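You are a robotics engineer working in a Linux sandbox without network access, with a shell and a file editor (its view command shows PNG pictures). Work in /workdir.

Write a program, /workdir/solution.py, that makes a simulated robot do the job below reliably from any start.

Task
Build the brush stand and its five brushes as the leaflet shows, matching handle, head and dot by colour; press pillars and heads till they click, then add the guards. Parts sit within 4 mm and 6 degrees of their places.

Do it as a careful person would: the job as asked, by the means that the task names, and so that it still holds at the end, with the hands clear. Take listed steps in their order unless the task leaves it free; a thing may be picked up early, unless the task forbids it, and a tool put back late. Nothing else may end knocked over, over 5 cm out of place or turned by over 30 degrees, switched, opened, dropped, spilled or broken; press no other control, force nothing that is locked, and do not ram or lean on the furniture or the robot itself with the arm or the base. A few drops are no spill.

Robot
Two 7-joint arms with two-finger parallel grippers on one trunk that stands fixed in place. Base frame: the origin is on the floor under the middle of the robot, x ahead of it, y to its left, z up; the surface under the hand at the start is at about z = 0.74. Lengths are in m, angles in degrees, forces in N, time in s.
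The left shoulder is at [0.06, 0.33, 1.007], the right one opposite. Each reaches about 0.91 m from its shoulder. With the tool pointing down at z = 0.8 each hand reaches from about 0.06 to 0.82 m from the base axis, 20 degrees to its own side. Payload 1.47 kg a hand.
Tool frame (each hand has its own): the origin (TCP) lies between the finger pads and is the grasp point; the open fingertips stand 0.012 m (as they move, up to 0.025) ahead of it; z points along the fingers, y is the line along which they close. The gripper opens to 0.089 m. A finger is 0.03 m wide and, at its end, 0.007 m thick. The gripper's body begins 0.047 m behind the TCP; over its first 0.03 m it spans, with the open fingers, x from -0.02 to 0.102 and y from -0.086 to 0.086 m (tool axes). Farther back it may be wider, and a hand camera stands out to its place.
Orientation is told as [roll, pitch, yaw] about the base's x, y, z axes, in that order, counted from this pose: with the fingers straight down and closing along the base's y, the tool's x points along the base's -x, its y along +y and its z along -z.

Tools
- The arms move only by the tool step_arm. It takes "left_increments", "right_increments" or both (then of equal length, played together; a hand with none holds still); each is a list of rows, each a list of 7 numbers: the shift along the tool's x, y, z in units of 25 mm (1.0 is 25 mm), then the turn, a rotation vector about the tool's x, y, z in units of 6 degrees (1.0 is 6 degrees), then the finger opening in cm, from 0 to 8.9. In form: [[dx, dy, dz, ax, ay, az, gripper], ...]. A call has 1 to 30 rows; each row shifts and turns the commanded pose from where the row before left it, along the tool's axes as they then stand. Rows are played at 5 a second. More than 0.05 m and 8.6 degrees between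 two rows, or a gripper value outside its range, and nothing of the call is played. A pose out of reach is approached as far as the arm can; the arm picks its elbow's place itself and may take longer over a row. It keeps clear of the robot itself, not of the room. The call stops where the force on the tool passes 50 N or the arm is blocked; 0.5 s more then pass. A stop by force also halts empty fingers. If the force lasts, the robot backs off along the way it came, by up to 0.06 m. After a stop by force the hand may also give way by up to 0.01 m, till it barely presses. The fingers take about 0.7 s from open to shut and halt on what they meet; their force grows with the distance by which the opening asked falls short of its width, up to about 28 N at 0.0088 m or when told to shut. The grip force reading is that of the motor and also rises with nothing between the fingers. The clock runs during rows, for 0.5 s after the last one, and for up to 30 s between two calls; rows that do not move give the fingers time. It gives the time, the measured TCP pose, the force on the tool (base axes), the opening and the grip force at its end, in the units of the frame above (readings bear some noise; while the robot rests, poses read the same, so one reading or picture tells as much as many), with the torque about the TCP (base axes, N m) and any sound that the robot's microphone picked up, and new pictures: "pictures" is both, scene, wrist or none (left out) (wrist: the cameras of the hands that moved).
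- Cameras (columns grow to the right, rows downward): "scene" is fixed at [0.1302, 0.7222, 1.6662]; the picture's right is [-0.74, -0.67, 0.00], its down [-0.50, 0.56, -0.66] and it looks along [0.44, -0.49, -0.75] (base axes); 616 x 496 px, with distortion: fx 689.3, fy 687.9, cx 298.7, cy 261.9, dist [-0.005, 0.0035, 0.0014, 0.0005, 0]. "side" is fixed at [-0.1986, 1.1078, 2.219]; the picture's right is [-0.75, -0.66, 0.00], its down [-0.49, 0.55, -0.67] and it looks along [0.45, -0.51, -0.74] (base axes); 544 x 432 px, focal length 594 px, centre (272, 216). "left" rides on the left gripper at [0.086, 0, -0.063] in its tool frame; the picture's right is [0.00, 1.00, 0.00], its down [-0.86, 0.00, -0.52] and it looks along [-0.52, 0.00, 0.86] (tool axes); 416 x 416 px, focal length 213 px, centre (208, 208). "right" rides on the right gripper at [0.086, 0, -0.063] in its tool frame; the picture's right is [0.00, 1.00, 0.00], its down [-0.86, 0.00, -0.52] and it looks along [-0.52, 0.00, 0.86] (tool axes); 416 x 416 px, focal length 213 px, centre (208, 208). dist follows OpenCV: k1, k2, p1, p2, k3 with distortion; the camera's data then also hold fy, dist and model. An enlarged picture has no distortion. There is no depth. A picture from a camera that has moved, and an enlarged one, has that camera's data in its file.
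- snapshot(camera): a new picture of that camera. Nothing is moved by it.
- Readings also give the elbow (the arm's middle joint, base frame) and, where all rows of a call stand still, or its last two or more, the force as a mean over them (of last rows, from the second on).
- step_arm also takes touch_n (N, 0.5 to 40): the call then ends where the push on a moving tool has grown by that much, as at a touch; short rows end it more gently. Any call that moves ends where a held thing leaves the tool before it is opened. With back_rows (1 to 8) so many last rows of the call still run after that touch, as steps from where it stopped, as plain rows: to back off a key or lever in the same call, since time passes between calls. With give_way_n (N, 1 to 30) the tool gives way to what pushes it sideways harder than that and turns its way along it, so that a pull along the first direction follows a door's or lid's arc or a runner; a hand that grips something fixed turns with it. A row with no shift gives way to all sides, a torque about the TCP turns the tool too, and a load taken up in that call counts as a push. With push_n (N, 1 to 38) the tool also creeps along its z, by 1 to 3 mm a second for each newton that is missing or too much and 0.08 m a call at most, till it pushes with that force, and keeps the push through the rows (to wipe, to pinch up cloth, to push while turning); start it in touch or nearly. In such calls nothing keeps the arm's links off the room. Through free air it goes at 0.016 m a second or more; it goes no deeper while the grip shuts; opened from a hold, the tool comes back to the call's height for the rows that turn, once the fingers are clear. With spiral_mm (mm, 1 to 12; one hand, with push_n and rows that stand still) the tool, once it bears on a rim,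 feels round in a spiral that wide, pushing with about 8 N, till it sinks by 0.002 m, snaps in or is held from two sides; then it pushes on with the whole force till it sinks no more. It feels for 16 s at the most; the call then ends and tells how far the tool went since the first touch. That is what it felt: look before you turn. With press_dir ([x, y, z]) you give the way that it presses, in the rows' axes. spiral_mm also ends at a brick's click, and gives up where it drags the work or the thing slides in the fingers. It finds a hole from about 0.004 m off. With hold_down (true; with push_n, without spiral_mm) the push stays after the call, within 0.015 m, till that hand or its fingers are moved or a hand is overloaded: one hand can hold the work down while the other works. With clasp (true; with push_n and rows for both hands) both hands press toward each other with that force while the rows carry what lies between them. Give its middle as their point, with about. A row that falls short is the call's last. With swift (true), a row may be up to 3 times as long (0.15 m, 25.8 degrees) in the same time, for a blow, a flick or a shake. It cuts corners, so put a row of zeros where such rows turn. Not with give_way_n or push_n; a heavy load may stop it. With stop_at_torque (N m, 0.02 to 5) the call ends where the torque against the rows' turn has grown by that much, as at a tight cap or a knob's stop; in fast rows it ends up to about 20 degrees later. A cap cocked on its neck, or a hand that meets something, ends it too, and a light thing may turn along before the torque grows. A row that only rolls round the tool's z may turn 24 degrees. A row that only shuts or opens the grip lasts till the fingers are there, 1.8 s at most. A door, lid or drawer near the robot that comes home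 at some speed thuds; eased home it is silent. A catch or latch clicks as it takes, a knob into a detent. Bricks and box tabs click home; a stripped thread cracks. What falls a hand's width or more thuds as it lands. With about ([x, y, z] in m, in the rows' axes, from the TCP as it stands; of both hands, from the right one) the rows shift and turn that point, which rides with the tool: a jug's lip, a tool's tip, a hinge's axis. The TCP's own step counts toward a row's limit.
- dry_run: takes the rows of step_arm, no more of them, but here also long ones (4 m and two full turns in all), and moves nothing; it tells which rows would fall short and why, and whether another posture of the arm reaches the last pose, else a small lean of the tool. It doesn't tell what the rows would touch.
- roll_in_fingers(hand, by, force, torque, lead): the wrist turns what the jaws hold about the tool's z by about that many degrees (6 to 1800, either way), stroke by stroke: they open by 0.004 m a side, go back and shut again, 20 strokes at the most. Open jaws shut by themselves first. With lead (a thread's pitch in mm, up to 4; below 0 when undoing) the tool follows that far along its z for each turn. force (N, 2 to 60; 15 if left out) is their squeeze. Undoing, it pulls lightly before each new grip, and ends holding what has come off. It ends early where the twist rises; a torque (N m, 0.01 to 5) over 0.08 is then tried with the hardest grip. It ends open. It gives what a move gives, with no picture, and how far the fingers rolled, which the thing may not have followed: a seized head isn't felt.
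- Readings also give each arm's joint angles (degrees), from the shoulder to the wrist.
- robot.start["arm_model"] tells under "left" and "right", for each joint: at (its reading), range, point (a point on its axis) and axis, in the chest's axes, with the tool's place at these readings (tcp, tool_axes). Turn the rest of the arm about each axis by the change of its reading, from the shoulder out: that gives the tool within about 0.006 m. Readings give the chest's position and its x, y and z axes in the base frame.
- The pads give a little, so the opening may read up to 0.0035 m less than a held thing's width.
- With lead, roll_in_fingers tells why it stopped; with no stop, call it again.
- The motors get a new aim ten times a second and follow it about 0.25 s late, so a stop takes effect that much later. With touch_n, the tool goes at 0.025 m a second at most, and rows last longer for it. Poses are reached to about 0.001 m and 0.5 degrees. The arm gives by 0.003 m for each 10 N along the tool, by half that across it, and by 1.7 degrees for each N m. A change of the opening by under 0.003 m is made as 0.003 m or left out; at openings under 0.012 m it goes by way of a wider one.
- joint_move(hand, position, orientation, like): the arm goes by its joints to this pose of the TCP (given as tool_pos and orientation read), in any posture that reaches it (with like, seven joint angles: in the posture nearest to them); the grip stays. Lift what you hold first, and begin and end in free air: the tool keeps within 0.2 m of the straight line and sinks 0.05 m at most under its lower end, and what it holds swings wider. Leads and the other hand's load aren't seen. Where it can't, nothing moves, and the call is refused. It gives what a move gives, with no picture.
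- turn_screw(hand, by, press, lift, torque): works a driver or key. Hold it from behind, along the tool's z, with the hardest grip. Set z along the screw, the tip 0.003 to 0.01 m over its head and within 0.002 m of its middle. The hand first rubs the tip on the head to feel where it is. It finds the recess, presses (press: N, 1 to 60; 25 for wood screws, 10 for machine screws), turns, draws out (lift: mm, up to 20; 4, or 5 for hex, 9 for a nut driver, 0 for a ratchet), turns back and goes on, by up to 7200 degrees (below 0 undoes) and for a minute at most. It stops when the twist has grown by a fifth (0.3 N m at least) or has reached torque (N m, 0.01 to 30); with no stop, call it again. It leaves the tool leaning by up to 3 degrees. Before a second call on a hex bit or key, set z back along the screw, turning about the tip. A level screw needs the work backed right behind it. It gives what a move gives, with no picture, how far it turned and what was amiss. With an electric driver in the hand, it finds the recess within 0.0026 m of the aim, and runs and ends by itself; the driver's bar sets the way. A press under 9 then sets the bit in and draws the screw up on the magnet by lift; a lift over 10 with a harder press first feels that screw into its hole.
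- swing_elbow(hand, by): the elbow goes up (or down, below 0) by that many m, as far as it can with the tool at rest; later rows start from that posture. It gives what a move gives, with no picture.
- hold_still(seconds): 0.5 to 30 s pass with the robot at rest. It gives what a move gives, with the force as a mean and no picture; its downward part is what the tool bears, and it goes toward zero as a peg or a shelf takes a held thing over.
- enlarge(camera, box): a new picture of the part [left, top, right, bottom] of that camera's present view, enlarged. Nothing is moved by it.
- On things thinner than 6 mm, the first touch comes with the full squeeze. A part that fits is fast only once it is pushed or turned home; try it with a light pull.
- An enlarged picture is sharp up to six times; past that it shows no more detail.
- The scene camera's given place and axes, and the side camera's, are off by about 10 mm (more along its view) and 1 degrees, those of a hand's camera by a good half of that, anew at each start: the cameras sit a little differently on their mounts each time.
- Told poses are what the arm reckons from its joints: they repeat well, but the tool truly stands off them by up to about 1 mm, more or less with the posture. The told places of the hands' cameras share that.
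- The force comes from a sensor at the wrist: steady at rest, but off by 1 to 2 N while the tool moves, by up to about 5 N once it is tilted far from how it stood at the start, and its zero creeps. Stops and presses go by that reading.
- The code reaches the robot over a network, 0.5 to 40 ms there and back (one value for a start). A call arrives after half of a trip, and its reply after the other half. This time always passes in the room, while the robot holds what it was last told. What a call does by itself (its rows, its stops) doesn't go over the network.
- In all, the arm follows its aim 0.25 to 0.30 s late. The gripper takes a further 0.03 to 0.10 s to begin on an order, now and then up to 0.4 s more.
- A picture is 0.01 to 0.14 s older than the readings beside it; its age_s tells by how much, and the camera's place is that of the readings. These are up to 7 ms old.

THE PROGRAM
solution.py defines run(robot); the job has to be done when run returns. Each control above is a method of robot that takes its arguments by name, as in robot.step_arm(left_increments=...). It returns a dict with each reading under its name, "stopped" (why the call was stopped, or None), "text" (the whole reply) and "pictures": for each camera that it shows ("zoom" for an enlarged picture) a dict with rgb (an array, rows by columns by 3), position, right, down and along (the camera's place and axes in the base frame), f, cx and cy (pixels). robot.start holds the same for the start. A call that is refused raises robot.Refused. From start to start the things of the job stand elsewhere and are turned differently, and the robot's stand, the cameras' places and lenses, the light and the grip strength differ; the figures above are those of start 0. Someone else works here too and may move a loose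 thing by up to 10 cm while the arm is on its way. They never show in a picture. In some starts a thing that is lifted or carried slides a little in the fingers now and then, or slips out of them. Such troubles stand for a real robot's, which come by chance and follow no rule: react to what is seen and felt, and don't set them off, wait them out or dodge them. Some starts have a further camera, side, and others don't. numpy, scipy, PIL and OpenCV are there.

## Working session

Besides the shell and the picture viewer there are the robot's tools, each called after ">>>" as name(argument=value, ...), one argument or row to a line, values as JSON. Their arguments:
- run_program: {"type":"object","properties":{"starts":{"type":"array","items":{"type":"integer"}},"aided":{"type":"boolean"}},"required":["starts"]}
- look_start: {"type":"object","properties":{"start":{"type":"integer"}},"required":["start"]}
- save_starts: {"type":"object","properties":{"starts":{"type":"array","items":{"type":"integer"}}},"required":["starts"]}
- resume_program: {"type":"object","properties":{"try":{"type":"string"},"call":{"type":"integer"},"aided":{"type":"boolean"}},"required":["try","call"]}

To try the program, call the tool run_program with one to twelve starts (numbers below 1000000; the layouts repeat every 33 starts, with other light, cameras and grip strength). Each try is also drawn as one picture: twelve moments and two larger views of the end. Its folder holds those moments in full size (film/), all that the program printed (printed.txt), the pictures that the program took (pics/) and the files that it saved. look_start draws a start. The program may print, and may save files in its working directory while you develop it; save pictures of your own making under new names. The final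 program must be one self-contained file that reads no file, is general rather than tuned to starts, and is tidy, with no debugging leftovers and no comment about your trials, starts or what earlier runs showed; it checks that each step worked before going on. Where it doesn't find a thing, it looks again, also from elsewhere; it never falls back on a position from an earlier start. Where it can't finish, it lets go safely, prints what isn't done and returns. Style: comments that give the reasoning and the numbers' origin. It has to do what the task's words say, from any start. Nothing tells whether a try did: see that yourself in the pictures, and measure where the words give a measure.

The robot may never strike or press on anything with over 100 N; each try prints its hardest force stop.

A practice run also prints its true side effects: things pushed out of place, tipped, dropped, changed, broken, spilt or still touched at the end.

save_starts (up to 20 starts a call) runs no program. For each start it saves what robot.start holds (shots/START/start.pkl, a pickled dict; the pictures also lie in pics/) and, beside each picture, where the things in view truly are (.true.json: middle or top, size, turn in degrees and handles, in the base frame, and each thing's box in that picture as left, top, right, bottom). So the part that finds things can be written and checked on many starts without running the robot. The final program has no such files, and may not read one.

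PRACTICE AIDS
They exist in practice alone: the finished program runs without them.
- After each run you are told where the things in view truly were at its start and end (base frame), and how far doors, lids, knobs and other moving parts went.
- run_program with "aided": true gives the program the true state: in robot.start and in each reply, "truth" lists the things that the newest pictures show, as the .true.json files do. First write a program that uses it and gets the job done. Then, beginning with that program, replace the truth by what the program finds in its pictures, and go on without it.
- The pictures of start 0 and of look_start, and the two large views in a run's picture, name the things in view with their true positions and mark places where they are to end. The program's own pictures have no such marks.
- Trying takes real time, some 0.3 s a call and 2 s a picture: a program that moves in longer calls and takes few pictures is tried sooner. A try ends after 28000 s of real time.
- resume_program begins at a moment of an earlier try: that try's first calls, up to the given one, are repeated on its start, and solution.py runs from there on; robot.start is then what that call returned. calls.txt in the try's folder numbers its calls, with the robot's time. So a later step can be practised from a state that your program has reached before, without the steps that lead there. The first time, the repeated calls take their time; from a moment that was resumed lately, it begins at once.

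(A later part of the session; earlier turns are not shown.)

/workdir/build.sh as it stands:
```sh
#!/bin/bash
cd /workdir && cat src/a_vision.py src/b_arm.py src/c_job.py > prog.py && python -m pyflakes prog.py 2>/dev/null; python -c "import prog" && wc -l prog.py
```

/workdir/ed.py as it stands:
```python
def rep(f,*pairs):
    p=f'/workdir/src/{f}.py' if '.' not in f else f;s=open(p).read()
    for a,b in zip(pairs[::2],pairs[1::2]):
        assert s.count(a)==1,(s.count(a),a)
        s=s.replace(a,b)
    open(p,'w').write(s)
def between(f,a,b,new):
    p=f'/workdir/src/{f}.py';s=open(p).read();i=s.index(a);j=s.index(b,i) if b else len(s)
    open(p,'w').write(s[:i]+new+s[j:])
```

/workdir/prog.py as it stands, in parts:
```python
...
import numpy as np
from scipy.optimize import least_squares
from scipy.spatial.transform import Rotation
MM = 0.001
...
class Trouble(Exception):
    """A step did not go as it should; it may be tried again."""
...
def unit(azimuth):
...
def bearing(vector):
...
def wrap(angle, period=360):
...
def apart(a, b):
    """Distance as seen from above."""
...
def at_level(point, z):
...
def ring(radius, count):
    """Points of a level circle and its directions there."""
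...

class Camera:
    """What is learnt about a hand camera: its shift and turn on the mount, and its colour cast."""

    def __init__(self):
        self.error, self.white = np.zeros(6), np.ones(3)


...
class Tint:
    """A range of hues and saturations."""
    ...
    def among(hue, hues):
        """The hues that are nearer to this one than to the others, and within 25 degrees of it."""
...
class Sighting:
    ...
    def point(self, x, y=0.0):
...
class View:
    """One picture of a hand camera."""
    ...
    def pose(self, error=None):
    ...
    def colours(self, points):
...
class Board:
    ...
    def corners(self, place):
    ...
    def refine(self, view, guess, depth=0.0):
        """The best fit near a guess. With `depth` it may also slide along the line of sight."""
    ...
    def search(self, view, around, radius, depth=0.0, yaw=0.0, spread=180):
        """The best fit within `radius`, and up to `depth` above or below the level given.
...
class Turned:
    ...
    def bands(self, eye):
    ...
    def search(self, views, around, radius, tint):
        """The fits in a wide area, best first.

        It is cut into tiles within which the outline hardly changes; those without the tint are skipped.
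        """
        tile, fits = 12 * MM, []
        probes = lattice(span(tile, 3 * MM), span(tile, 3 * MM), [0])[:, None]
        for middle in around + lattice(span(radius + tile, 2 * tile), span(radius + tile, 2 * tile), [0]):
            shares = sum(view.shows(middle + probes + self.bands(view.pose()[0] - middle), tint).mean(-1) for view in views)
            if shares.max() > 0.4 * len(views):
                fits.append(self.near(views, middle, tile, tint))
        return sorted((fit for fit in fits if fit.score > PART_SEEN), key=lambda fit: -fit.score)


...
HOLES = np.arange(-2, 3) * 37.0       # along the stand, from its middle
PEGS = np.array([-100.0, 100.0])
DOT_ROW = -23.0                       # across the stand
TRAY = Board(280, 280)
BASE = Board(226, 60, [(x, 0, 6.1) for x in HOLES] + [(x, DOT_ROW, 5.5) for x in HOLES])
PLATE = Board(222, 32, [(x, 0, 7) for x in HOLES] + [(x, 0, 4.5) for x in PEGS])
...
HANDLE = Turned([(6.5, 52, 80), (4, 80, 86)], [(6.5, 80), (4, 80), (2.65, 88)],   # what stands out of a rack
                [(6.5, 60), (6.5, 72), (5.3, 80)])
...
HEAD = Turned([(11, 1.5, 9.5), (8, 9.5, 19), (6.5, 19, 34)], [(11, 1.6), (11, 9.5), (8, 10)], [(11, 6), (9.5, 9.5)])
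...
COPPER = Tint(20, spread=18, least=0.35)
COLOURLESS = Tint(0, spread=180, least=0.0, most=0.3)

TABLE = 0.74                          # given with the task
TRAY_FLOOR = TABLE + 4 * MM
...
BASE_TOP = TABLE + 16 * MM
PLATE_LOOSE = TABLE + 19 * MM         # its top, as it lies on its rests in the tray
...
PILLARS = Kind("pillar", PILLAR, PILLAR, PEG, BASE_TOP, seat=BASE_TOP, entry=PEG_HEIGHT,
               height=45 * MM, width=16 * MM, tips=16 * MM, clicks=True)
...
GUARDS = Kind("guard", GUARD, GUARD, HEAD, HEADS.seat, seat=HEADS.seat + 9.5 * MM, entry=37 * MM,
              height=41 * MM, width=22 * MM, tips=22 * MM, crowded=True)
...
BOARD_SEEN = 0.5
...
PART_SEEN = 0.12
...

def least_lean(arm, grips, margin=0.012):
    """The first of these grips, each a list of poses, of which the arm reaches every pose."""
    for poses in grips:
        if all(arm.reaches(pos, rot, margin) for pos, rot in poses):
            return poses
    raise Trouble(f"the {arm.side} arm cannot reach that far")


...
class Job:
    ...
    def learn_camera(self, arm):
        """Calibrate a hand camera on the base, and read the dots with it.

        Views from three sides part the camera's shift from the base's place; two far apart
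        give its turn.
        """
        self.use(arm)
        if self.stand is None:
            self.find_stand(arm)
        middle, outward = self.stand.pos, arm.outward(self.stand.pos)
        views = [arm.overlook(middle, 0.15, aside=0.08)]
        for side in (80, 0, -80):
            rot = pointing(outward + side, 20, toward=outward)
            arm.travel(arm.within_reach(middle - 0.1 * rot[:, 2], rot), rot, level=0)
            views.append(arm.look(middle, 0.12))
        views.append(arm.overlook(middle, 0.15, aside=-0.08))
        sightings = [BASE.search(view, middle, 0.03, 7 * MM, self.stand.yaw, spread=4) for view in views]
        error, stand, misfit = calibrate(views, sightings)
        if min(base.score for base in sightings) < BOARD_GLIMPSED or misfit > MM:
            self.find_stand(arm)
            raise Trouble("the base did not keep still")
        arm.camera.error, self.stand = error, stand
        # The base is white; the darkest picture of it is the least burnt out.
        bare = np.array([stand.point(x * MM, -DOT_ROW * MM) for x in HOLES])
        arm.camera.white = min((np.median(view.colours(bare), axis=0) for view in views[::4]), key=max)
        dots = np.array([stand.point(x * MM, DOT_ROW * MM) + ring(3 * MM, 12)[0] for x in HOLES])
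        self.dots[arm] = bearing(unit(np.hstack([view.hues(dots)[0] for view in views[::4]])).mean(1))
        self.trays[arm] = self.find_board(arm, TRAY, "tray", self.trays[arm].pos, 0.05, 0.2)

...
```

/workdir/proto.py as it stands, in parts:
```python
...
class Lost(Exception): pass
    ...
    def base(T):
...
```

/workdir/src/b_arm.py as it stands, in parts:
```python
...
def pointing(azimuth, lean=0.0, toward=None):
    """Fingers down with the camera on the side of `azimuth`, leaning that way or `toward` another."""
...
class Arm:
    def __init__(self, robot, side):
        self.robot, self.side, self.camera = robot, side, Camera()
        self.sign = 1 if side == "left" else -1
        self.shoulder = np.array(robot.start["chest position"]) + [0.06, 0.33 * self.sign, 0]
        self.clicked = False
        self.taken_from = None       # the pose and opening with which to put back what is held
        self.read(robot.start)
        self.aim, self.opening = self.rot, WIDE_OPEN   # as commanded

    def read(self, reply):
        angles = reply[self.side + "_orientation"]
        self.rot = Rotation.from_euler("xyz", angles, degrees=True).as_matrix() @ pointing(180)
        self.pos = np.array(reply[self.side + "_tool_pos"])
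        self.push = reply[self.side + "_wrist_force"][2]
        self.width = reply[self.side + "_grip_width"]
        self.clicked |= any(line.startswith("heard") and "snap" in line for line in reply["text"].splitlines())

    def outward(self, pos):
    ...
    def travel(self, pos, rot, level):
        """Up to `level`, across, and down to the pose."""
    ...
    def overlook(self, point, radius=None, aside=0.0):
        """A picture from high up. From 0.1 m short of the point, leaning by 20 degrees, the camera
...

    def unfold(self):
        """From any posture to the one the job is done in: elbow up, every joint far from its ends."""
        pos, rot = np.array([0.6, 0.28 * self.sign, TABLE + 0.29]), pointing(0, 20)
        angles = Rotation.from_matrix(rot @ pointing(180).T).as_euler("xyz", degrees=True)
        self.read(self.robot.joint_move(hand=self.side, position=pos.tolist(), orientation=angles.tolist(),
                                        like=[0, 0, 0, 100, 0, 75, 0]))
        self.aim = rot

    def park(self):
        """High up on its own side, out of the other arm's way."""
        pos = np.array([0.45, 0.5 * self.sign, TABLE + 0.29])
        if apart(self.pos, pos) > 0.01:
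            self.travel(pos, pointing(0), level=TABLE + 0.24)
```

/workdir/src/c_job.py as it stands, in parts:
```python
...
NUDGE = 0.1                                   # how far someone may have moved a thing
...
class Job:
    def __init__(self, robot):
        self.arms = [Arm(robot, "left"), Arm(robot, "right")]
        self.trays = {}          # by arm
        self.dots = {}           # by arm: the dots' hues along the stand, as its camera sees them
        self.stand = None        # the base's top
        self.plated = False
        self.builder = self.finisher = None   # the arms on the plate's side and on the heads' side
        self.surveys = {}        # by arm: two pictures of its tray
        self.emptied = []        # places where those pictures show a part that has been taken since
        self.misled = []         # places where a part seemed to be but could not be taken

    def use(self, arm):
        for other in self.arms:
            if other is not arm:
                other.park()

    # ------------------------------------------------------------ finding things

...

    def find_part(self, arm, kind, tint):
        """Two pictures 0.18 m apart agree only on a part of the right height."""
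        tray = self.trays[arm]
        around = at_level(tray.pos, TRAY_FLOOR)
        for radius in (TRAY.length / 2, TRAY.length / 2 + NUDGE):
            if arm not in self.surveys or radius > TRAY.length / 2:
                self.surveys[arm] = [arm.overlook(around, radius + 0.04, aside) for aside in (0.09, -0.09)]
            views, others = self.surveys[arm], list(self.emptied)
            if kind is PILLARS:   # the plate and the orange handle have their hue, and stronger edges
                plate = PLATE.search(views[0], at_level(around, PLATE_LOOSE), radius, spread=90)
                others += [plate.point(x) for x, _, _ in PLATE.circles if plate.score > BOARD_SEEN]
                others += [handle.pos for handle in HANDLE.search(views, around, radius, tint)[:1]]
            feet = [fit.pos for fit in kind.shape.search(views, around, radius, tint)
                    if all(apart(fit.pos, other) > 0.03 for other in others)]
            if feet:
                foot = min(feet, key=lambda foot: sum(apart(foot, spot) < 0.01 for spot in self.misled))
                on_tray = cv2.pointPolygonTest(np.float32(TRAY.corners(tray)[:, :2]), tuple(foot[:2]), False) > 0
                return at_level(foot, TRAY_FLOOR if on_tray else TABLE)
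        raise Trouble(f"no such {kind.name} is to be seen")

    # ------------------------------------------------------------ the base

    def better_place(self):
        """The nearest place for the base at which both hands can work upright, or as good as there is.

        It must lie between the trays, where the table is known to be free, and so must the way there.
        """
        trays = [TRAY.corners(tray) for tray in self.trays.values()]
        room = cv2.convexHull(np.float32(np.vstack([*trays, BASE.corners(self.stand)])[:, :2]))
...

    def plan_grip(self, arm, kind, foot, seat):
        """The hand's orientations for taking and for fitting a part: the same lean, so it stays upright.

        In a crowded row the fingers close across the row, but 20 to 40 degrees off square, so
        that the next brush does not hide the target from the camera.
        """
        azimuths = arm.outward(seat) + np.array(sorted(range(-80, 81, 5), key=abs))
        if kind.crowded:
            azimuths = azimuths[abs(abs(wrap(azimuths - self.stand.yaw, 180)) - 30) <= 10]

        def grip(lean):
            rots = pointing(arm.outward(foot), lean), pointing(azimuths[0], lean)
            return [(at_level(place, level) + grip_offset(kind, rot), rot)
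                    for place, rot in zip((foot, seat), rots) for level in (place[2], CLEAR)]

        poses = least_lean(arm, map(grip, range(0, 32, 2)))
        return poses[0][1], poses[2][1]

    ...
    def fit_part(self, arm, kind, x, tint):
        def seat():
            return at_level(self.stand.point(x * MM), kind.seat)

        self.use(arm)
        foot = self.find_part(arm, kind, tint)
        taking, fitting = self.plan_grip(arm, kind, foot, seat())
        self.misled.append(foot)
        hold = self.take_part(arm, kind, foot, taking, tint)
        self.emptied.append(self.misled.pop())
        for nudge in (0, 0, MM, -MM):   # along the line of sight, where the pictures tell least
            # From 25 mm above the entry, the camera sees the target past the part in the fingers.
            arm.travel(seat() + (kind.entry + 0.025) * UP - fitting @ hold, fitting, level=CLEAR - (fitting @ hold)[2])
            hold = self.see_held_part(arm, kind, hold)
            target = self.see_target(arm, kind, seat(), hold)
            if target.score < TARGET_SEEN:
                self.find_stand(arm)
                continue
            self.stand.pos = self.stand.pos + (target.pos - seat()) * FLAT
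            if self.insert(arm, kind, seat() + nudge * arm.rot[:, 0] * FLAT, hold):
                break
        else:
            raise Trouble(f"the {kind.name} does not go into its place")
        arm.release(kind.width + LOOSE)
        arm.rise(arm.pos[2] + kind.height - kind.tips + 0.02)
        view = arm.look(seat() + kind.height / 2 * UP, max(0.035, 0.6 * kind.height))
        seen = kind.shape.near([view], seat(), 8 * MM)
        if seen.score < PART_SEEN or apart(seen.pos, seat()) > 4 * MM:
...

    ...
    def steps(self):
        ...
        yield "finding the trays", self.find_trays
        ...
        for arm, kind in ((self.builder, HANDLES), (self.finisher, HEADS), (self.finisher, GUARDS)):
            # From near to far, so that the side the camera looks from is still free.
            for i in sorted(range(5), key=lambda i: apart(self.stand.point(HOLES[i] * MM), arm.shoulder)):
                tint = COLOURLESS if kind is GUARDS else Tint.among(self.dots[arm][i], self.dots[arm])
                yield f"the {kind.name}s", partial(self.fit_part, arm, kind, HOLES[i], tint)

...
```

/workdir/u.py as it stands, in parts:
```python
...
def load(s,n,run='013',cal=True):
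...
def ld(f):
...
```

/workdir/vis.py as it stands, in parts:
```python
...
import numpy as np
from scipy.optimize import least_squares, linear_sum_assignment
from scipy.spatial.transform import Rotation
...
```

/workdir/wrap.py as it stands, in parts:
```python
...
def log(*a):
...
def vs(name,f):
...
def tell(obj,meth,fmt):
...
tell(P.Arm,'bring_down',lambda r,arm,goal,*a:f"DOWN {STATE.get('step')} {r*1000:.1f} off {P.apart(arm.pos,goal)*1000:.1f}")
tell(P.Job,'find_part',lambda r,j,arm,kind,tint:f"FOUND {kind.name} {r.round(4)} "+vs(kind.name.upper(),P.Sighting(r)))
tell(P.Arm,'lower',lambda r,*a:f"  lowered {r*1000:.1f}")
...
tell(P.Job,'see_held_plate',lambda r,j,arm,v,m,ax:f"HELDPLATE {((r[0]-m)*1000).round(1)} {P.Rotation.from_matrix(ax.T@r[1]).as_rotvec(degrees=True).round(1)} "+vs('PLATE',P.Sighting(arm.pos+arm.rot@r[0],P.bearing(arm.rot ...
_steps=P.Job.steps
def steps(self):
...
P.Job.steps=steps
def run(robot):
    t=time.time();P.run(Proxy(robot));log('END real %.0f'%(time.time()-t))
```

```bash
cd /workdir && python - <<'E'
from u import *
for f in sorted(glob.glob('runs/020_start26/*.pkl'))[:58]:
    d=pickle.load(open(f,'rb'))
    if d['hand']=='right' or '05pillars_find' in f: print(f[17:-4],d['last']['right_joint angles'],d['last']['right_tool_pos'])
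for r in sorted(glob.glob('runs/019_start*')+glob.glob('runs/020_start*')):
    A=np.array([[d['last'][d['hand']+'_joint angles'][2],d['last'][d['hand']+'_joint angles'][1]] for f in sorted(glob.glob(r+'/*.pkl')) for d in [pickle.load(open(f,'rb'))]])
    print(r[14:],abs(A[:,0]).max().round(),A[:,1].min().round(),end=' | ')
E
grep -n " r " runs/020_start26/log.txt | head -22 | cut -c1-110
```

```text
002_00trays_find_board [26.2, -1.7, -20.1, 116.8, -3.9, 45.1, 8.5] [0.6, -0.2804, 1.0195]
003_01camera_find_board [37.3, 8.8, -7.1, 103.5, -11.5, 51.1, 36.5] [0.5818, -0.0592, 1.0194]
004_01camera_learn_camera [43.1, 6.2, -3.0, 106.0, -15.5, 53.2, 47.9] [0.5206, 0.0048, 1.0205]
005_01camera_learn_camera [21.4, 19.1, 3.1, 120.5, -2.9, 20.6, -77.7] [0.5894, -0.0886, 0.8502]
006_01camera_learn_camera [35.8, 19.5, -11.3, 120.4, 9.0, 20.7, -6.5] [0.5899, -0.0896, 0.8497]
007_01camera_learn_camera [52.4, 21.8, -27.8, 119.7, 23.6, 22.3, 62.9] [0.5899, -0.089, 0.8498]
008_01camera_learn_camera [61.7, -12.4, -35.5, 124.6, -21.3, 49.0, 37.4] [0.5211, -0.1543, 1.0203]
009_01camera_find_board [55.5, -14.5, -54.1, 123.6, -16.8, 45.7, 9.8] [0.5679, -0.3493, 1.0193]
016_03plate_share_work [56.9, -13.9, -55.7, 122.6, -16.0, 46.2, 9.1] [0.5708, -0.3508, 1.0207]
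018_04base_set_base [53.7, 45.2, -39.0, 87.7, 31.4, 58.5, -112.4] [0.6226, -0.0763, 0.8148]
019_04base_find_board [124.7, 30.7, -99.6, 115.7, 26.4, 53.5, 15.5] [0.5027, -0.0448, 1.0177]
020_05pillars_find_part [118.4, 12.8, -145.4, 117.5, 7.4, 73.1, -29.8] [0.4504, -0.4997, 1.0304]
021_05pillars_find_part [118.4, 12.8, -145.4, 117.5, 7.4, 73.1, -29.8] [0.4504, -0.4997, 1.0304]
054_13heads_find_part [124.8, 14.4, -120.1, 122.3, 14.3, 45.6, -2.2] [0.5699, -0.2614, 1.0191]
055_13heads_find_part [116.0, 8.0, -131.8, 120.3, 15.3, 46.4, -23.9] [0.57, -0.4413, 1.0205]
056_13heads_take_part [136.8, -32.4, -139.0, 105.7, -26.6, 51.6, 17.5] [0.6113, -0.4001, 0.8294]
057_13heads_see_held_part [157.5, -32.1, -125.4, 100.4, -29.3, 63.1, 9.0] [0.5758, -0.1148, 0.8961]
058_13heads_see_target [157.5, -32.1, -125.4, 100.4, -29.3, 63.1, 9.0] [0.5758, -0.1148, 0.8961]
1 33.0 -14.0 | 10 47.0 -5.0 | 11 46.0 -10.0 | 12 38.0 -8.0 | 15 31.0 -2.0 | 2 72.0 -20.0 | 3 46.0 -10.0 | 5 37.0 -20.0 | 6 35.0 -3.0 | 7 45.0 -16.0 | 8 36.0 -14.0 | 9 64.0 -34.0 | 13 31.0 -13.0 | 14 36.0 -22.0 | 16 39.0 -22.0 | 17 47.0 -4.0 | 18 34.0 -7.0 | 20 53.0 -14.0 | 21 43.0 -28.0 | 22 38.0 -13.0 | 23 35.0 -5.0 | 24 46.0 -22.0 | 25 32.0 -5.0 | 26 139.0 -78.0 | 3:   2 unfold r 7.9 [0.6002, -0.28, 1.0301] [0.0, 20.1, 179.9] F [-0.5, 0.1, 0.3] w 0.0889  
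4:   3 travel r 10.3 [0.4499, -0.5001, 1.0306] [0.0, 0.1, 179.8] F [0.0, -0.1, 0.0] w 0.0889  
9:   8 travel r 22.0 [0.6003, -0.2796, 1.0192] [0.1, 19.9, 179.8] F [-0.3, -0.1, 0.2] w 0.0889  
13:   11 travel r 30.3 [0.5818, -0.0589, 1.0193] [0.1, 19.9, 179.8] F [-0.4, -0.1, 0.5] w 0.0889  
16:   14 travel r 38.6 [0.5202, 0.0051, 1.0208] [-0.1, 20.0, 179.9] F [-0.4, -0.2, 0.6] w 0.0889  
18:   17 travel r 43.2 [0.5893, -0.0888, 0.8497] [19.6, 3.3, -75.0] F [-0.1, -0.3, 0.1] w 0.0889  
20:   20 travel r 47.2 [0.5899, -0.0896, 0.8498] [0.1, 19.9, -155.6] F [-0.1, -0.3, 0.2] w 0.0889  
22:   23 travel r 51.2 [0.5902, -0.0891, 0.8498] [-19.7, 3.4, 124.0] F [-0.3, -0.3, 0.3] w 0.0889  
24:   26 travel r 55.6 [0.5211, -0.1552, 1.0203] [0.3, 20.1, -179.9] F [-0.5, -0.2, 0.5] w 0.0889  
32:   29 travel r 62.8 [0.568, -0.3498, 1.0192] [0.2, 20.1, -179.9] F [-0.5, 0.1, 0.3] w 0.0889  
36:   32 travel r 66.3 [0.4503, -0.5007, 1.0302] [0.0, 0.1, 179.9] F [-0.2, 0.0, 0.0] w 0.0889  
58:   52 travel r 101.2 [0.5708, -0.3506, 1.0207] [0.1, 19.8, -179.9] F [-0.6, -0.2, 0.4] w 0.0889  
61:   55 travel r 105.2 [0.4495, -0.4995, 1.0299] [-0.1, 0.2, -179.9] F [-0.2, 0.0, 0.1] w 0.0889  
69:   60 travel r 117.8 [0.6231, -0.0766, 0.8152] [-0.1, -0.2, -61.4] F [0.2, -0.2, 0.1] w 0.0889  
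72:   63 settle r 119.9 [0.6228, -0.0761, 0.8069] [-0.1, -0.2, -61.4] F [0.0, 0.3, 0.1] w 0.0889  
73:   64 lower r 122.2 [0.6227, -0.0763, 0.7645] [-0.1, -0.2, -61.4] F [0.0, 0.1, 0.3] w 0.0889  
75:   65 grip r 124.0 [0.6225, -0.0764, 0.7646] [-0.1, -0.2, -61.4] F [-0.5, -0.6, 0.1] w 0.0601  
76:   66 set_base r 126.3 [0.6028, -0.0453, 0.7845] [-0.1, -0.2, -111.2] F [-0.2, 0.0, -6.1] w 0.0601  
77:   67 lower r 127.9 [0.6032, -0.0451, 0.7647] [0.0, -0.1, -111.1] F [-0.6, 0.6, -0.6] w 0.0601  
79:   68 grip r 129.9 [0.6027, -0.0457, 0.7648] [-0.1, -0.1, -111.1] F [-0.1, 0.0, 0.1] w 0.0848  
80:   69 travel r 133.7 [0.5025, -0.0445, 1.0178] [0.0, 20.0, -179.9] F [-0.6, -0.1, 0.5] w 0.0848  
84:   72 travel r 140.4 [0.4504, -0.4997, 1.0305] [0.2, 0.0, -179.9] F [-0.2, 0.1, 0.1] w 0.0848  
```

```bash
cd /workdir && python - <<'E'
from ed import *
rep('a_vision','from scipy.optimize import least_squares','from scipy.optimize import least_squares, linear_sum_assignment',
'''        return sorted((fit for fit in fits if fit.score > PART_SEEN), key=lambda fit: -fit.score)
''','''        distinct = []
        for fit in sorted(fits, key=lambda fit: -fit.score):
            if fit.score > PART_SEEN and all(apart(fit.pos, better.pos) > 2 * tile for better in distinct):
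                distinct.append(fit)
        return distinct

    def hue(self, views, foot):
        return middle_hue(np.hstack([view.hues(foot + self.bands(view.pose()[0] - foot))[0] for view in views]))
''','''class Camera:''','''def middle_hue(hues):
    """The median, on a circle."""
    return hues[abs(wrap(hues - hues[:, None])).sum(-1).argmin()]


class Camera:''','''COLOURLESS = ''','''COLOURED = Tint(0, spread=180)
COLOURLESS = ''')
rep('c_job','''        # The base is white; the darkest picture of it is the least burnt out.
        bare = np.array([stand.point(x * MM, -DOT_ROW * MM) for x in HOLES])
        arm.camera.white = min((np.median(view.colours(bare), axis=0) for view in views[::4]), key=max)
        dots = np.array([stand.point(x * MM, DOT_ROW * MM) + ring(3 * MM, 12)[0] for x in HOLES])
        self.dots[arm] = bearing(unit(np.hstack([view.hues(dots)[0] for view in views[::4]])).mean(1))
''','''        self.dots[arm] = read_dots(views[::4], stand)
''','''def least_lean(''','''def read_dots(views, base):
    """The dots' hues along the base. The base itself is white, which tells the camera's colour cast;
    the darkest picture of it is the least burnt out."""
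    bare = np.array([base.point(x * MM, -DOT_ROW * MM) for x in HOLES])
    views[0].camera.white = min((np.median(view.colours(bare), axis=0) for view in views), key=max)
    dots = np.array([base.point(x * MM, DOT_ROW * MM) + ring(3 * MM, 12)[0] for x in HOLES])
    return np.array([middle_hue(hues) for hues in np.hstack([view.hues(dots)[0] for view in views])])


def match_colours(hues, dots):
    """For each dot, the tint of its part.

    Glare bends the hues on the white base by half the way from orange to yellow, but keeps their
    order; so the parts are shared out among the dots all at once.
    """
    gaps = abs(wrap(hues - dots[:, None]))
    pairs = linear_sum_assignment(gaps ** 2)
    if len(hues) < len(dots) or gaps[pairs].max() > 40:
        raise Trouble("there is not a part to be seen for each dot's colour")
    return [Tint.among(hue, hues) for hue in hues[pairs[1]]]


def least_lean(''')
E
./build.sh; cat > coltest.py <<'E'
from u import *
import prog
names=['pink','teal','yellow','purple','orange']
def aug(v,g,cam):
    d=dict(v.picture);d['rgb']=np.clip(v.rgb*g,0,255).astype(np.uint8);w=View(d,cam);w.truth=v.truth;return w
G={'plain':np.ones(3),'bright':np.ones(3)*1.5,'dark':np.ones(3)*.5,'warmbright':np.array([1.5,1.3,1.05]),'coolbright':np.array([1.15,1.35,1.6])}
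k=int(sys.argv[1])
for r in sorted(glob.glob('runs/019_start*')+glob.glob('runs/020_start*')+glob.glob('runs/016_start0')+glob.glob('runs/016_start4'))[k::2]:
    out=[]
    for cam,step,shape in (('02camera','05pillars',HANDLE),('01camera','13heads',HEAD)):
        B=[ld(f) for f in sorted(glob.glob(f'{r}/*{cam}_learn_camera.pkl'))[-5::4]];S=[ld(f) for f in sorted(glob.glob(f'{r}/*{step}_find_part.pkl'))[:2]]
        c=S[0].camera;T=S[0].truth+S[1].truth
        t=[t for t in B[0].truth if 'base' in t['name']][0];base=BASE.refine(aug(B[0],1,c),Sighting(at_level(np.array(t['centre']),BASE_TOP),t['yaw']))
        pos=lambda n:at_level(np.array([t for t in T if n in t['name']][0]['centre']),TRAY_FLOOR)
        if shape is HANDLE: true=[pos(n+' brush handle') for n in names];mid=true[0]+.072*unit(bearing(true[2]-true[1])-90)
        else:
            a,b=pos('teal flat'),pos('pink blend');s=(b-a)/3;true=[b,a,a+4*s,a+s,a+2*s];mid=true[4]+.045*unit(bearing(s)+90)
        for gn,g in G.items():
            b=[aug(v,g,c) for v in B];s=[aug(v,g,c) for v in S]
            dots=read_dots(b,base);fits=shape.search(s,mid,.14,COLOURED)
            hues=np.array([shape.hue(s,f.pos) for f in fits[:5]])
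            try:
                tints=match_colours(hues,dots);res=[shape.search(s,mid,.14,t) for t in tints]
                ok=all(x and apart(x[0].pos,p)<.006 for x,p in zip(res,true))
                o=[min(range(5),key=lambda j:apart(fits[j].pos,p)) for p in true]
                rec=dict(ok=ok,fifth=fits[4].score,sixth=fits[5].score if len(fits)>5 else 0,least=min(x[0].score if x else 0 for x in res),second=max(x[1].score if len(x)>1 else 0 for x in res),dots=dots%360,hues=hues[o]%360)
            except Trouble: rec=dict(ok=False,n=len(fits),dots=dots%360,hues=hues)
            rec.update(run=r,g=gn,kind=step);pickle.dump(rec,open(f'tmp/col{k}.pkl','ab'))
E
rm -f tmp/col[01].pkl; (timeout 560 python coltest.py 0 & timeout 560 python coltest.py 1; wait) 2>&1 | tail; cat > colshow.py <<'E'
import pickle,numpy as np
np.set_printoptions(precision=2,suppress=True,linewidth=170)
R=[]
for k in (0,1):
    f=open(f'tmp/col{k}.pkl','rb')
    while 1:
        try:R.append(pickle.load(f))
        except EOFError:break
for r in R:
    if not r['ok']: print({k:(v.round() if hasattr(v,'shape') and v.shape else v) for k,v in r.items()})
for kind in('05pillars','13heads'):
  for g in ('plain','bright','dark','warmbright','coolbright'):
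    S=[r for r in R if r['ok'] and r['g']==g and r['kind']==kind]
    if S: print(kind,g,len(S),'5th %.2f 6th %.2f least %.2f second %.2f'%(min(r['fifth'] for r in S),max(r['sixth'] for r in S),min(r['least'] for r in S),max(r['second'] for r in S)),'gap',np.max([abs((r['dots']-r['hues']+180)%360-180) for r in S],0).round(),'y-o',min(r['hues'][2]-r['hues'][4] for r in S).round(),min(r['dots'][2]-r['dots'][4] for r in S).round())
E
python colshow.py
```

```text
1083 prog.py
{'ok': False, 'n': 16, 'dots': array([344., 175.,  53., 315.,  28.], dtype=float32), 'hues': array([354., 325.,  29.,  15.,  25.], dtype=float32), 'run': 'runs/016_start0', 'g': 'warmbright', 'kind': '05pillars'}
{'ok': False, 'n': 5, 'dots': array([300., 180.,  60., 300.,  55.], dtype=float32), 'hues': array([ 44., 344.,  22., 181., 279.], dtype=float32), 'run': 'runs/019_start6', 'g': 'bright', 'kind': '13heads'}
{'ok': False, 'n': 18, 'dots': array([346., 172.,  56., 305.,  30.], dtype=float32), 'hues': array([ 35., 355.,  17., 314.,  27.], dtype=float32), 'run': 'runs/020_start18', 'g': 'warmbright', 'kind': '13heads'}
{'ok': False, 'n': 12, 'dots': array([309., 179.,  60., 291.,  43.], dtype=float32), 'hues': array([ 22.,  42., 297., 351., 169.], dtype=float32), 'run': 'runs/019_start2', 'g': 'bright', 'kind': '05pillars'}
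05pillars plain 22 5th 0.28 6th 0.24 least 0.28 second 0.22 gap [ 9.  4.  9. 12.  7.] y-o 20.0 23.0
05pillars bright 21 5th 0.27 6th 0.26 least 0.23 second 0.23 gap [30. 16. 25. 17. 22.] y-o 14.0 18.0
05pillars dark 22 5th 0.22 6th 0.19 least 0.22 second 0.19 gap [ 9.  4. 11. 12.  7.] y-o 20.0 22.0
05pillars warmbright 21 5th 0.26 6th 0.26 least 0.25 second 0.22 gap [12. 13. 24. 16. 17.] y-o 14.0 23.0
05pillars coolbright 22 5th 0.31 6th 0.25 least 0.30 second 0.22 gap [32.  4. 16. 12. 14.] y-o 20.0 23.0
13heads plain 22 5th 0.29 6th 0.00 least 0.26 second 0.00 gap [12.  3. 16.  8.  9.] y-o 22.0 24.0
13heads bright 21 5th 0.29 6th 0.19 least 0.29 second 0.19 gap [32.  9. 19. 14. 20.] y-o 19.0 18.0
13heads dark 21 5th 0.22 6th 0.00 least 0.20 second 0.00 gap [12.  2.  6.  8.  9.] y-o 22.0 19.0
13heads warmbright 19 5th 0.26 6th 0.25 least 0.25 second 0.24 gap [19. 12. 24. 15. 24.] y-o 16.0 15.0
13heads coolbright 20 5th 0.31 6th 0.00 least 0.30 second 0.13 gap [17. 15. 11. 11. 20.] y-o 24.0 17.0
```

```bash
cd /workdir && python - <<'E'
from u import *
for r in ('020_start25','019_start6'):
  for f in sorted(glob.glob(f'runs/{r}/*01camera_learn_camera.pkl')):
    v=ld(f);v.camera.error=ld(glob.glob(f'runs/{r}/*13heads_find_part.pkl')[0]).camera.error
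    t=[t for t in v.truth if 'base' in t['name']][0];base=BASE.refine(v,Sighting(at_level(np.array(t['centre']),BASE_TOP),t['yaw']))
    print(f[-30:-18],*[v.colours(base.point(x*MM,DOT_ROW*MM)[None])[0].astype(int) for x in HOLES],np.median(v.colours(np.array([base.point(x*MM,-DOT_ROW*MM) for x in HOLES])),0).astype(int),round(base.score,2))
E
```

```text
/004_01camer [254 158 184] [ 76 211 196] [254 254  41] [191 116 222] [254 166  50] [254 254 254] 0.72
/005_01camer [254 154 178] [ 77 203 188] [254 251  42] [183 111 213] [254 158  47] [254 254 254] 0.74
/006_01camer [254 167 192] [ 77 220 204] [254 254  45] [198 119 230] [254 172  50] [254 254 254] 0.74
/007_01camer [254 155 178] [ 74 202 188] [254 251  53] [185 113 214] [254 159  52] [254 254 254] 0.75
/008_01camer [254 168 195] [ 83 223 207] [254 254  51] [202 123 234] [254 177  61] [254 254 254] 0.73
/004_01camer [254 152 194] [ 67 202 206] [254 251  72] [180 114 234] [254 163  75] [254 254 254] 0.74
/005_01camer [254 131 168] [ 60 176 179] [253 217  62] [156  97 204] [254 141  64] [254 250 242] 0.74
/006_01camer [236 119 153] [ 49 159 162] [239 197  53] [142  88 186] [244 127  55] [240 226 219] 0.79
/007_01camer [251 131 165] [ 62 171 173] [254 212  62] [152  95 198] [254 137  63] [254 244 237] 0.76
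/008_01camer [239 120 155] [ 54 162 165] [243 201  57] [143  89 187] [247 130  60] [246 231 224] 0.78
```

```bash
cd /workdir && python - <<'E'
from ed import *
rep('c_job','gaps[pairs].max() > 40','gaps[pairs].max() > 60','if len(hues) < len(dots) or gaps','if gaps','there is not a part to be seen for each dot\'s colour','the parts\' colours do not match the dots')
between('c_job','    def find_part(','    # ------------------------------------------------------------ the base','''    def sight_parts(self, arm, kind, tint, count=1):
        """The feet of at least that many parts, best first, on the arm's tray or else near it.

        Two pictures 0.18 m apart agree only on a part of the right height.
        """
        around = at_level(self.trays[arm].pos, TRAY_FLOOR)
        for radius in (TRAY.length / 2, TRAY.length / 2 + NUDGE):
            if arm not in self.surveys or radius > TRAY.length / 2:
                self.surveys[arm] = [arm.overlook(around, radius + 0.04, aside) for aside in (0.09, -0.09)]
            views, others = self.surveys[arm], self.emptied + [self.stand.point(x * MM) for x in (*HOLES, *PEGS)]
            if kind is PILLARS:   # the plate and the orange handle have their hue, and stronger edges
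                plate = PLATE.search(views[0], at_level(around, PLATE_LOOSE), radius, spread=90)
                others += [plate.point(x) for x, _, _ in PLATE.circles if plate.score > BOARD_SEEN]
                others += [handle.pos for handle in HANDLE.search(views, around, radius, tint)[:1]]
            feet = [fit.pos for fit in kind.shape.search(views, around, radius, tint)
                    if all(apart(fit.pos, other) > 0.02 for other in others)]
            if len(feet) >= count:
                return feet
        raise Trouble(f"a {kind.name} is not to be seen")

    def sort_parts(self, arm, kind):
        """Learn which of the five coloured parts belongs to which dot."""
        self.use(arm)
        self.surveys, self.emptied = {}, []
        feet = self.sight_parts(arm, kind, COLOURED, len(HOLES))[:len(HOLES)]
        hues = np.array([kind.shape.hue(self.surveys[arm], foot) for foot in feet])
        self.tints[kind] = match_colours(hues, self.dots[arm])

    def find_part(self, arm, kind, tint):
        foot = min(self.sight_parts(arm, kind, tint), key=lambda foot: sum(apart(foot, spot) < 0.01 for spot in self.misled))
        on_tray = cv2.pointPolygonTest(np.float32(TRAY.corners(self.trays[arm])[:, :2]), tuple(foot[:2]), False) > 0
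        return at_level(foot, TRAY_FLOOR if on_tray else TABLE)

'''.replace('> 0.02 for other','> 0.03 for other'))
rep('c_job','''            # From near to far''','''            if kind not in self.tints:
                yield f"sorting the {kind.name}s", partial(self.sort_parts, arm, kind)
            # From near to far''','''                tint = COLOURLESS if kind is GUARDS else Tint.among(self.dots[arm][i], self.dots[arm])
                yield f"the {kind.name}s", partial(self.fit_part, arm, kind, HOLES[i], tint)''','''                yield f"the {kind.name}s", partial(self.fit_part, arm, kind, HOLES[i], self.tints[kind][i])''',
'''        self.stand = None        # the base's top''','''        self.tints = {GUARDS: [COLOURLESS] * len(HOLES)}   # by kind: how its parts look, along the stand
        self.stand = None        # the base's top''','''                other.park()
''','''                other.park()
        arm.unwind()
''')
rep('b_arm','''        self.width = reply[self.side + "_grip_width"]
''','''        self.width = reply[self.side + "_grip_width"]
        self.joints = reply[self.side + "_joint angles"]
''')
between('b_arm','    def unfold(self):','    def park(','''    def unfold(self):
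        """From any posture to the one the job is done in: elbow up, every joint far from its ends."""
        pos, rot = self.ready
        angles = Rotation.from_matrix(rot @ pointing(180).T).as_euler("xyz", degrees=True)
        self.read(self.robot.joint_move(hand=self.side, position=pos.tolist(), orientation=angles.tolist(),
                                        like=[0, 0, 0, 100, 0, 75, 0]))
        self.aim = rot

    def unwind(self):
        """While the upper arm stands upright, the first and third joints can wind against each
        other, until one is at its end."""
        if abs(self.joints[2]) > 45:
            self.travel(*self.ready, level=TABLE + 0.24)
            self.unfold()

''')
rep('b_arm','''        self.clicked = False
        self.taken_from''','''        self.ready = np.array([0.6, 0.28 * self.sign, TABLE + 0.29]), pointing(0, 20)
        self.clicked = False
        self.taken_from''')
rep('wrap.py','''_steps=P.Job.steps''','''tell(P,'match_colours',lambda r,h,d:f"COLOURS dots {(d%360).round()} parts {[round(float(t.hue)%360) for t in r]}")
tell(P.Arm,'unfold',lambda r,a:f"UNFOLD {a.side} {a.joints}")
_steps=P.Job.steps''')
E
./build.sh; for r in 019_start1 020_start13 020_start14 020_start22; do python - <<E
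from u import *
f=sorted(glob.glob('runs/$r/*guards_find_part.pkl'))
for g in (sorted(glob.glob('runs/$r/*13heads_find_part.pkl'))[0],f[0]): print('$r',[t['centre'][:2] for t in pickle.load(open(g,'rb'))['truth'] if 'guard' in t['name'] and t['centre'][2]<.8])
E
done; python st.py 020 | cut -c1-210
```

```text
1108 prog.py
019_start1 [[0.684, -0.087], [0.682, -0.139], [0.68, -0.191], [0.678, -0.243], [0.676, -0.295]]
019_start1 [[0.756, -0.133], [0.68, -0.191]]
020_start13 [[0.689, -0.137], [0.689, -0.189], [0.689, -0.241], [0.69, -0.293], [0.69, -0.345]]
020_start13 [[0.688, -0.137], [0.689, -0.189], [0.689, -0.241], [0.762, -0.269]]
020_start14 [[0.612, -0.086], [0.621, -0.137], [0.629, -0.188], [0.638, -0.24], [0.647, -0.291]]
020_start14 [[0.689, -0.269]]
020_start22 [[0.669, -0.05], [0.667, -0.102], [0.665, -0.154], [0.664, -0.206], [0.662, -0.258]]
020_start22 [[0.708, -0.244]]
020_start13 TROUBLE 19guards the guard is not where it was seen
020_start14 TROUBLE 22guards the guard is not where it was seen
020_start22 TROUBLE 22guards the guard is not where it was seen
020_start25 TROUBLE 15heads no such head is to be seen
020_start25 TROUBLE 15heads no such head is to be seen
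020_start25 TROUBLE 15heads no such head is to be seen
020_start25 TROUBLE 15heads no such head is to be seen
020_start26 TROUBLE 17heads the right hand was stopped on its way (out of reach)
020_start26 TROUBLE 17heads the right hand was stopped on its way (out of reach)
020_start26 TROUBLE 17heads the right hand was stopped on its way (out of reach)
020_start26 TROUBLE 17heads the right hand was stopped on its way (out of reach)
find_board    BASE           24 score [0.73 0.74 0.76] start17:04base |d|  err [ 1.51  5.14 10.56]
find_board    PLATE          12 score [0.77 0.78 0.79] start21:07plate |d|  err [0.98 1.42 1.68]
find_board    TRAY           48 score [0.67 0.69 0.77] start14:00trays |d|  err 
find_part     GUARD          53 score [0.37 0.37 0.4 ] start16:18guards |d|  err [ 78.42 104.38 156.41]
find_part     HANDLE         84 score [0.3  0.37 0.42] start21:11handles |d|  err [0.71 1.24 1.58]
find_part     HEAD           60 score [0.25 0.3  0.37] start18:14heads |d|  err [1.01 1.7  3.69]
find_part     PILLAR         24 score [0.24 0.25 0.27] start14:05pillars |d|  err [71.16 79.86 80.31]
fit_part      GUARD          50 score [0.2  0.27 0.31] start16:20guards |d| [0.61 1.9 ] err [1.37 2.35 3.21]
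fit_part      HANDLE         60 score [0.42 0.46 0.52] start14:12handles |d| [0.47 1.36] err [0.71 1.26 1.7 ]
fit_part      HEAD           56 score [0.42 0.46 0.51] start23:13heads |d| [0.7  2.24] err [0.95 1.38 1.9 ]
fit_part      PILLAR         24 score [0.55 0.57 0.59] start14:06pillars |d| [0.42 1.71] err [0.72 1.28 1.52]
fit_plate     BASE           12 score [0.63 0.63 0.65] start14:07plate |d| [0.41 1.4 ] err [0.69 1.12 1.61]
fit_plate     PLATE          12 score [0.52 0.56 0.57] start21:07plate |d| [0.36 0.89] err [0.78 0.99 1.5 ]
insert        HANDLE          1 score [0.51 0.51 0.51] start13:12handles |d| [0.28 0.28] err [0.86 0.86 0.86]
see_held_part GUARD          50 score [0.24 0.27 0.33] start13:21guards |d| [0.5  2.14] err [1.38 2.24 3.11] dz [-1.4  -0.91 -0.15  0.72  1.4 ] ez [-1.4  0.   1.2]
see_held_part HEAD           56 score [0.32 0.35 0.4 ] start16:17heads |d| [0.51 2.02] err [1.02 2.02 2.75] dz [-2.2  -1.15 -0.25  1.1   1.9 ] ez [-1.3   0.05  1.7 ]
see_held_part PILLAR         24 score [0.44 0.44 0.47] start17:05pillars |d| [0.43 2.01] err [0.75 1.49 1.66] dz [-0.5  -0.4   0.    0.64  0.9 ] ez [-0.4 -0.   1.2]
see_held_part WHOLE_HANDLE   60 score [0.29 0.32 0.37] start14:08handles |d| [0.36 1.57] err [0.9  1.57 2.19] dz [-1.7  -0.3   0.3   0.81  1.3 ] ez [-0.5  0.4  1.5]
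see_target    HANDLE         56 score [0.46 0.52 0.56] start24:13heads |d| [0.62 2.63] err [0.92 1.87 2.32]
see_target    HEAD           50 score [0.4  0.43 0.49] start22:21guards |d| [0.62 1.64] err [0.88 1.71 1.84]
see_target    HOLE           60 score [0.64 0.64 0.68] start16:10handles |d| [0.36 1.3 ] err 
see_target    PEG            24 score [0.49 0.53 0.55] start17:05pillars |d| [0.62 2.33] err 
set_base      BASE           12 score [0.72 0.73 0.74] start21:04base |d| [0.37 2.33] err [0.98 1.29 1.6 ]
take_part     GUARD          53 score [0.02 0.34 0.37] start14:22guards |d| [ 0.95 17.47] err [ 1.32  2.5  86.26]
take_part     HANDLE         60 score [0.42 0.45 0.48] start26:10handles |d| [0.36 1.43] err [0.76 1.3  1.5 ]
take_part     HEAD           60 score [0.39 0.44 0.49] start13:16heads |d| [0.9  2.06] err [1.07 1.88 2.19]
take_part     PILLAR         24 score [0.32 0.33 0.34] start17:05pillars |d| [0.36 1.21] err [0.79 1.16 1.81]
down pillars 24 [0.9  1.   1.35 2.14 7.4 ]
off 202 [0.  0.2 0.5 0.9 1.4]
pillars 24 [-7.1  -2.81 -0.25  0.6   1.1 ]
down plate 12 [-0.9  -0.18  0.1   0.39  0.5 ]
down handles 60 [-0.5  -0.11  0.35  0.9   6.5 ]
handles 60 [-0.5  -0.11  0.35  0.9   7.5 ]
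down heads 56 [5.3  5.9  7.2  8.15 8.9 ]
heads 56 [-3.3  -2.25 -0.45  0.9   1.8 ]
down guards 50 [-2.   -1.41 -0.75  0.    0.7 ]
guards 50 [-2.   -1.41 -0.75  0.    0.7 ]
```

```bash
cd /workdir && grep -h LEAN runs/0{19,20}*/log.txt | sort | uniq -c | sort -k3n | tr '\n' ';'; python - <<'E'
from ed import *
between('c_job','    def find_part(','    # ------------------------------------------------------------ the base','''    def find_part(self, arm, kind, tint):
        """The foot of the part to take, and the side from which the fingers have room beside it."""
        foot, *others = sorted(self.sight_parts(arm, kind, tint),
                               key=lambda foot: sum(apart(foot, spot) < 0.01 for spot in self.misled))

        def room(azimuth):   # half a finger and half a guard are 26 mm
            fingers = foot + (kind.width / 2 + 0.012) * unit(azimuth + np.array([90, -90]))
            return min([0.027] + [apart(fingers, other).min() for other in others])

        on_tray = cv2.pointPolygonTest(np.float32(TRAY.corners(self.trays[arm])[:, :2]), tuple(foot[:2]), False) > 0
        return (at_level(foot, TRAY_FLOOR if on_tray else TABLE),
                max(arm.outward(foot) + np.array([0, 25, -25, 50, -50, 75, -75]), key=room))

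''')
rep('c_job','def plan_grip(self, arm, kind, foot, seat):','def plan_grip(self, arm, kind, foot, side, seat):','rots = pointing(arm.outward(foot), lean),','rots = pointing(side, lean),',
'foot = self.find_part(arm, kind, tint)','foot, side = self.find_part(arm, kind, tint)','self.plan_grip(arm, kind, foot, seat())','self.plan_grip(arm, kind, foot, side, seat())')
rep('wrap.py','''f"FOUND {kind.name} {r.round(4)} "+vs(kind.name.upper(),P.Sighting(r))''','''f"FOUND {kind.name} {r[0].round(4)} side {r[1]-arm.outward(r[0]):.0f} "+vs(kind.name.upper(),P.Sighting(r[0]))''',
'''def run(robot):
''','''def run(robot):
    import faults;faults.inject(P,STATE,log,int(os.getcwd().split('start')[-1].split('_')[0]) if 'start' in os.getcwd() else -1)
''')
E
cat > faults.py <<'E'
import numpy as np,os
PLAN={34:'lean',35:'stand',36:'miss'}
def inject(P,STATE,log,start):
    mode=PLAN.get(start);log('CWD',os.getcwd(),mode);seen=set()
    def first(tag):
        k=(STATE['step'],tag);new=k not in seen;seen.add(k);return new
    n=lambda:int(STATE['step'][:2])
    if mode=='lean':
        ll=P.least_lean
        def f(arm,grips,margin=.012):
            g=list(grips);k=STATE['step'][2:]
            return ll(arm,g[{'guards':(6,9,12,14,15)[n()%5],'heads':(3,4,5,6,8)[n()%5],'pillars':5,'handles':3}.get(k,0):],margin)
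        P.least_lean=f
    if mode=='stand':
        rng=np.random.default_rng(1)
        for meth in('take_part','take_plate'):
            def w(orig):
                def f(job,*a):
                    r=orig(job,*a)
                    if n() in(6,7,10,13,16,19,22,24) and first('s'):
                        job.stand.pos=job.stand.pos+rng.uniform(.05,.09)*P.unit(rng.uniform(0,360));log('INJECT stand',job.stand.pos)
                    return r
                return f
            setattr(P.Job,meth,w(getattr(P.Job,meth)))
    if mode=='miss':
        bd=P.Arm.bring_down
        def f(arm,goal,entry):
            if n() in(5,7,9,11,15,17,20,22) and first('m'):
                d={5:3,7:4,9:2,11:4,15:2,17:4,20:2.5,22:5}[n()];log('INJECT miss',d);goal=goal+d*.001*arm.rot[:,0]*P.FLAT
            return bd(arm,goal,entry)
        P.Arm.bring_down=f
E
./build.sh
```

```text
    373 LEAN 0;      2 LEAN 1;     16 LEAN 2;     16 LEAN 4;      1 LEAN 5;     12 LEAN 6;     13 LEAN 8;      1 LEAN 9;      2 LEAN 10;      1 LEAN 11;      7 LEAN 12;      3 LEAN 14;      1 LEAN 16;      1 LEAN 20;      1 LEAN 26;1116 prog.py
```

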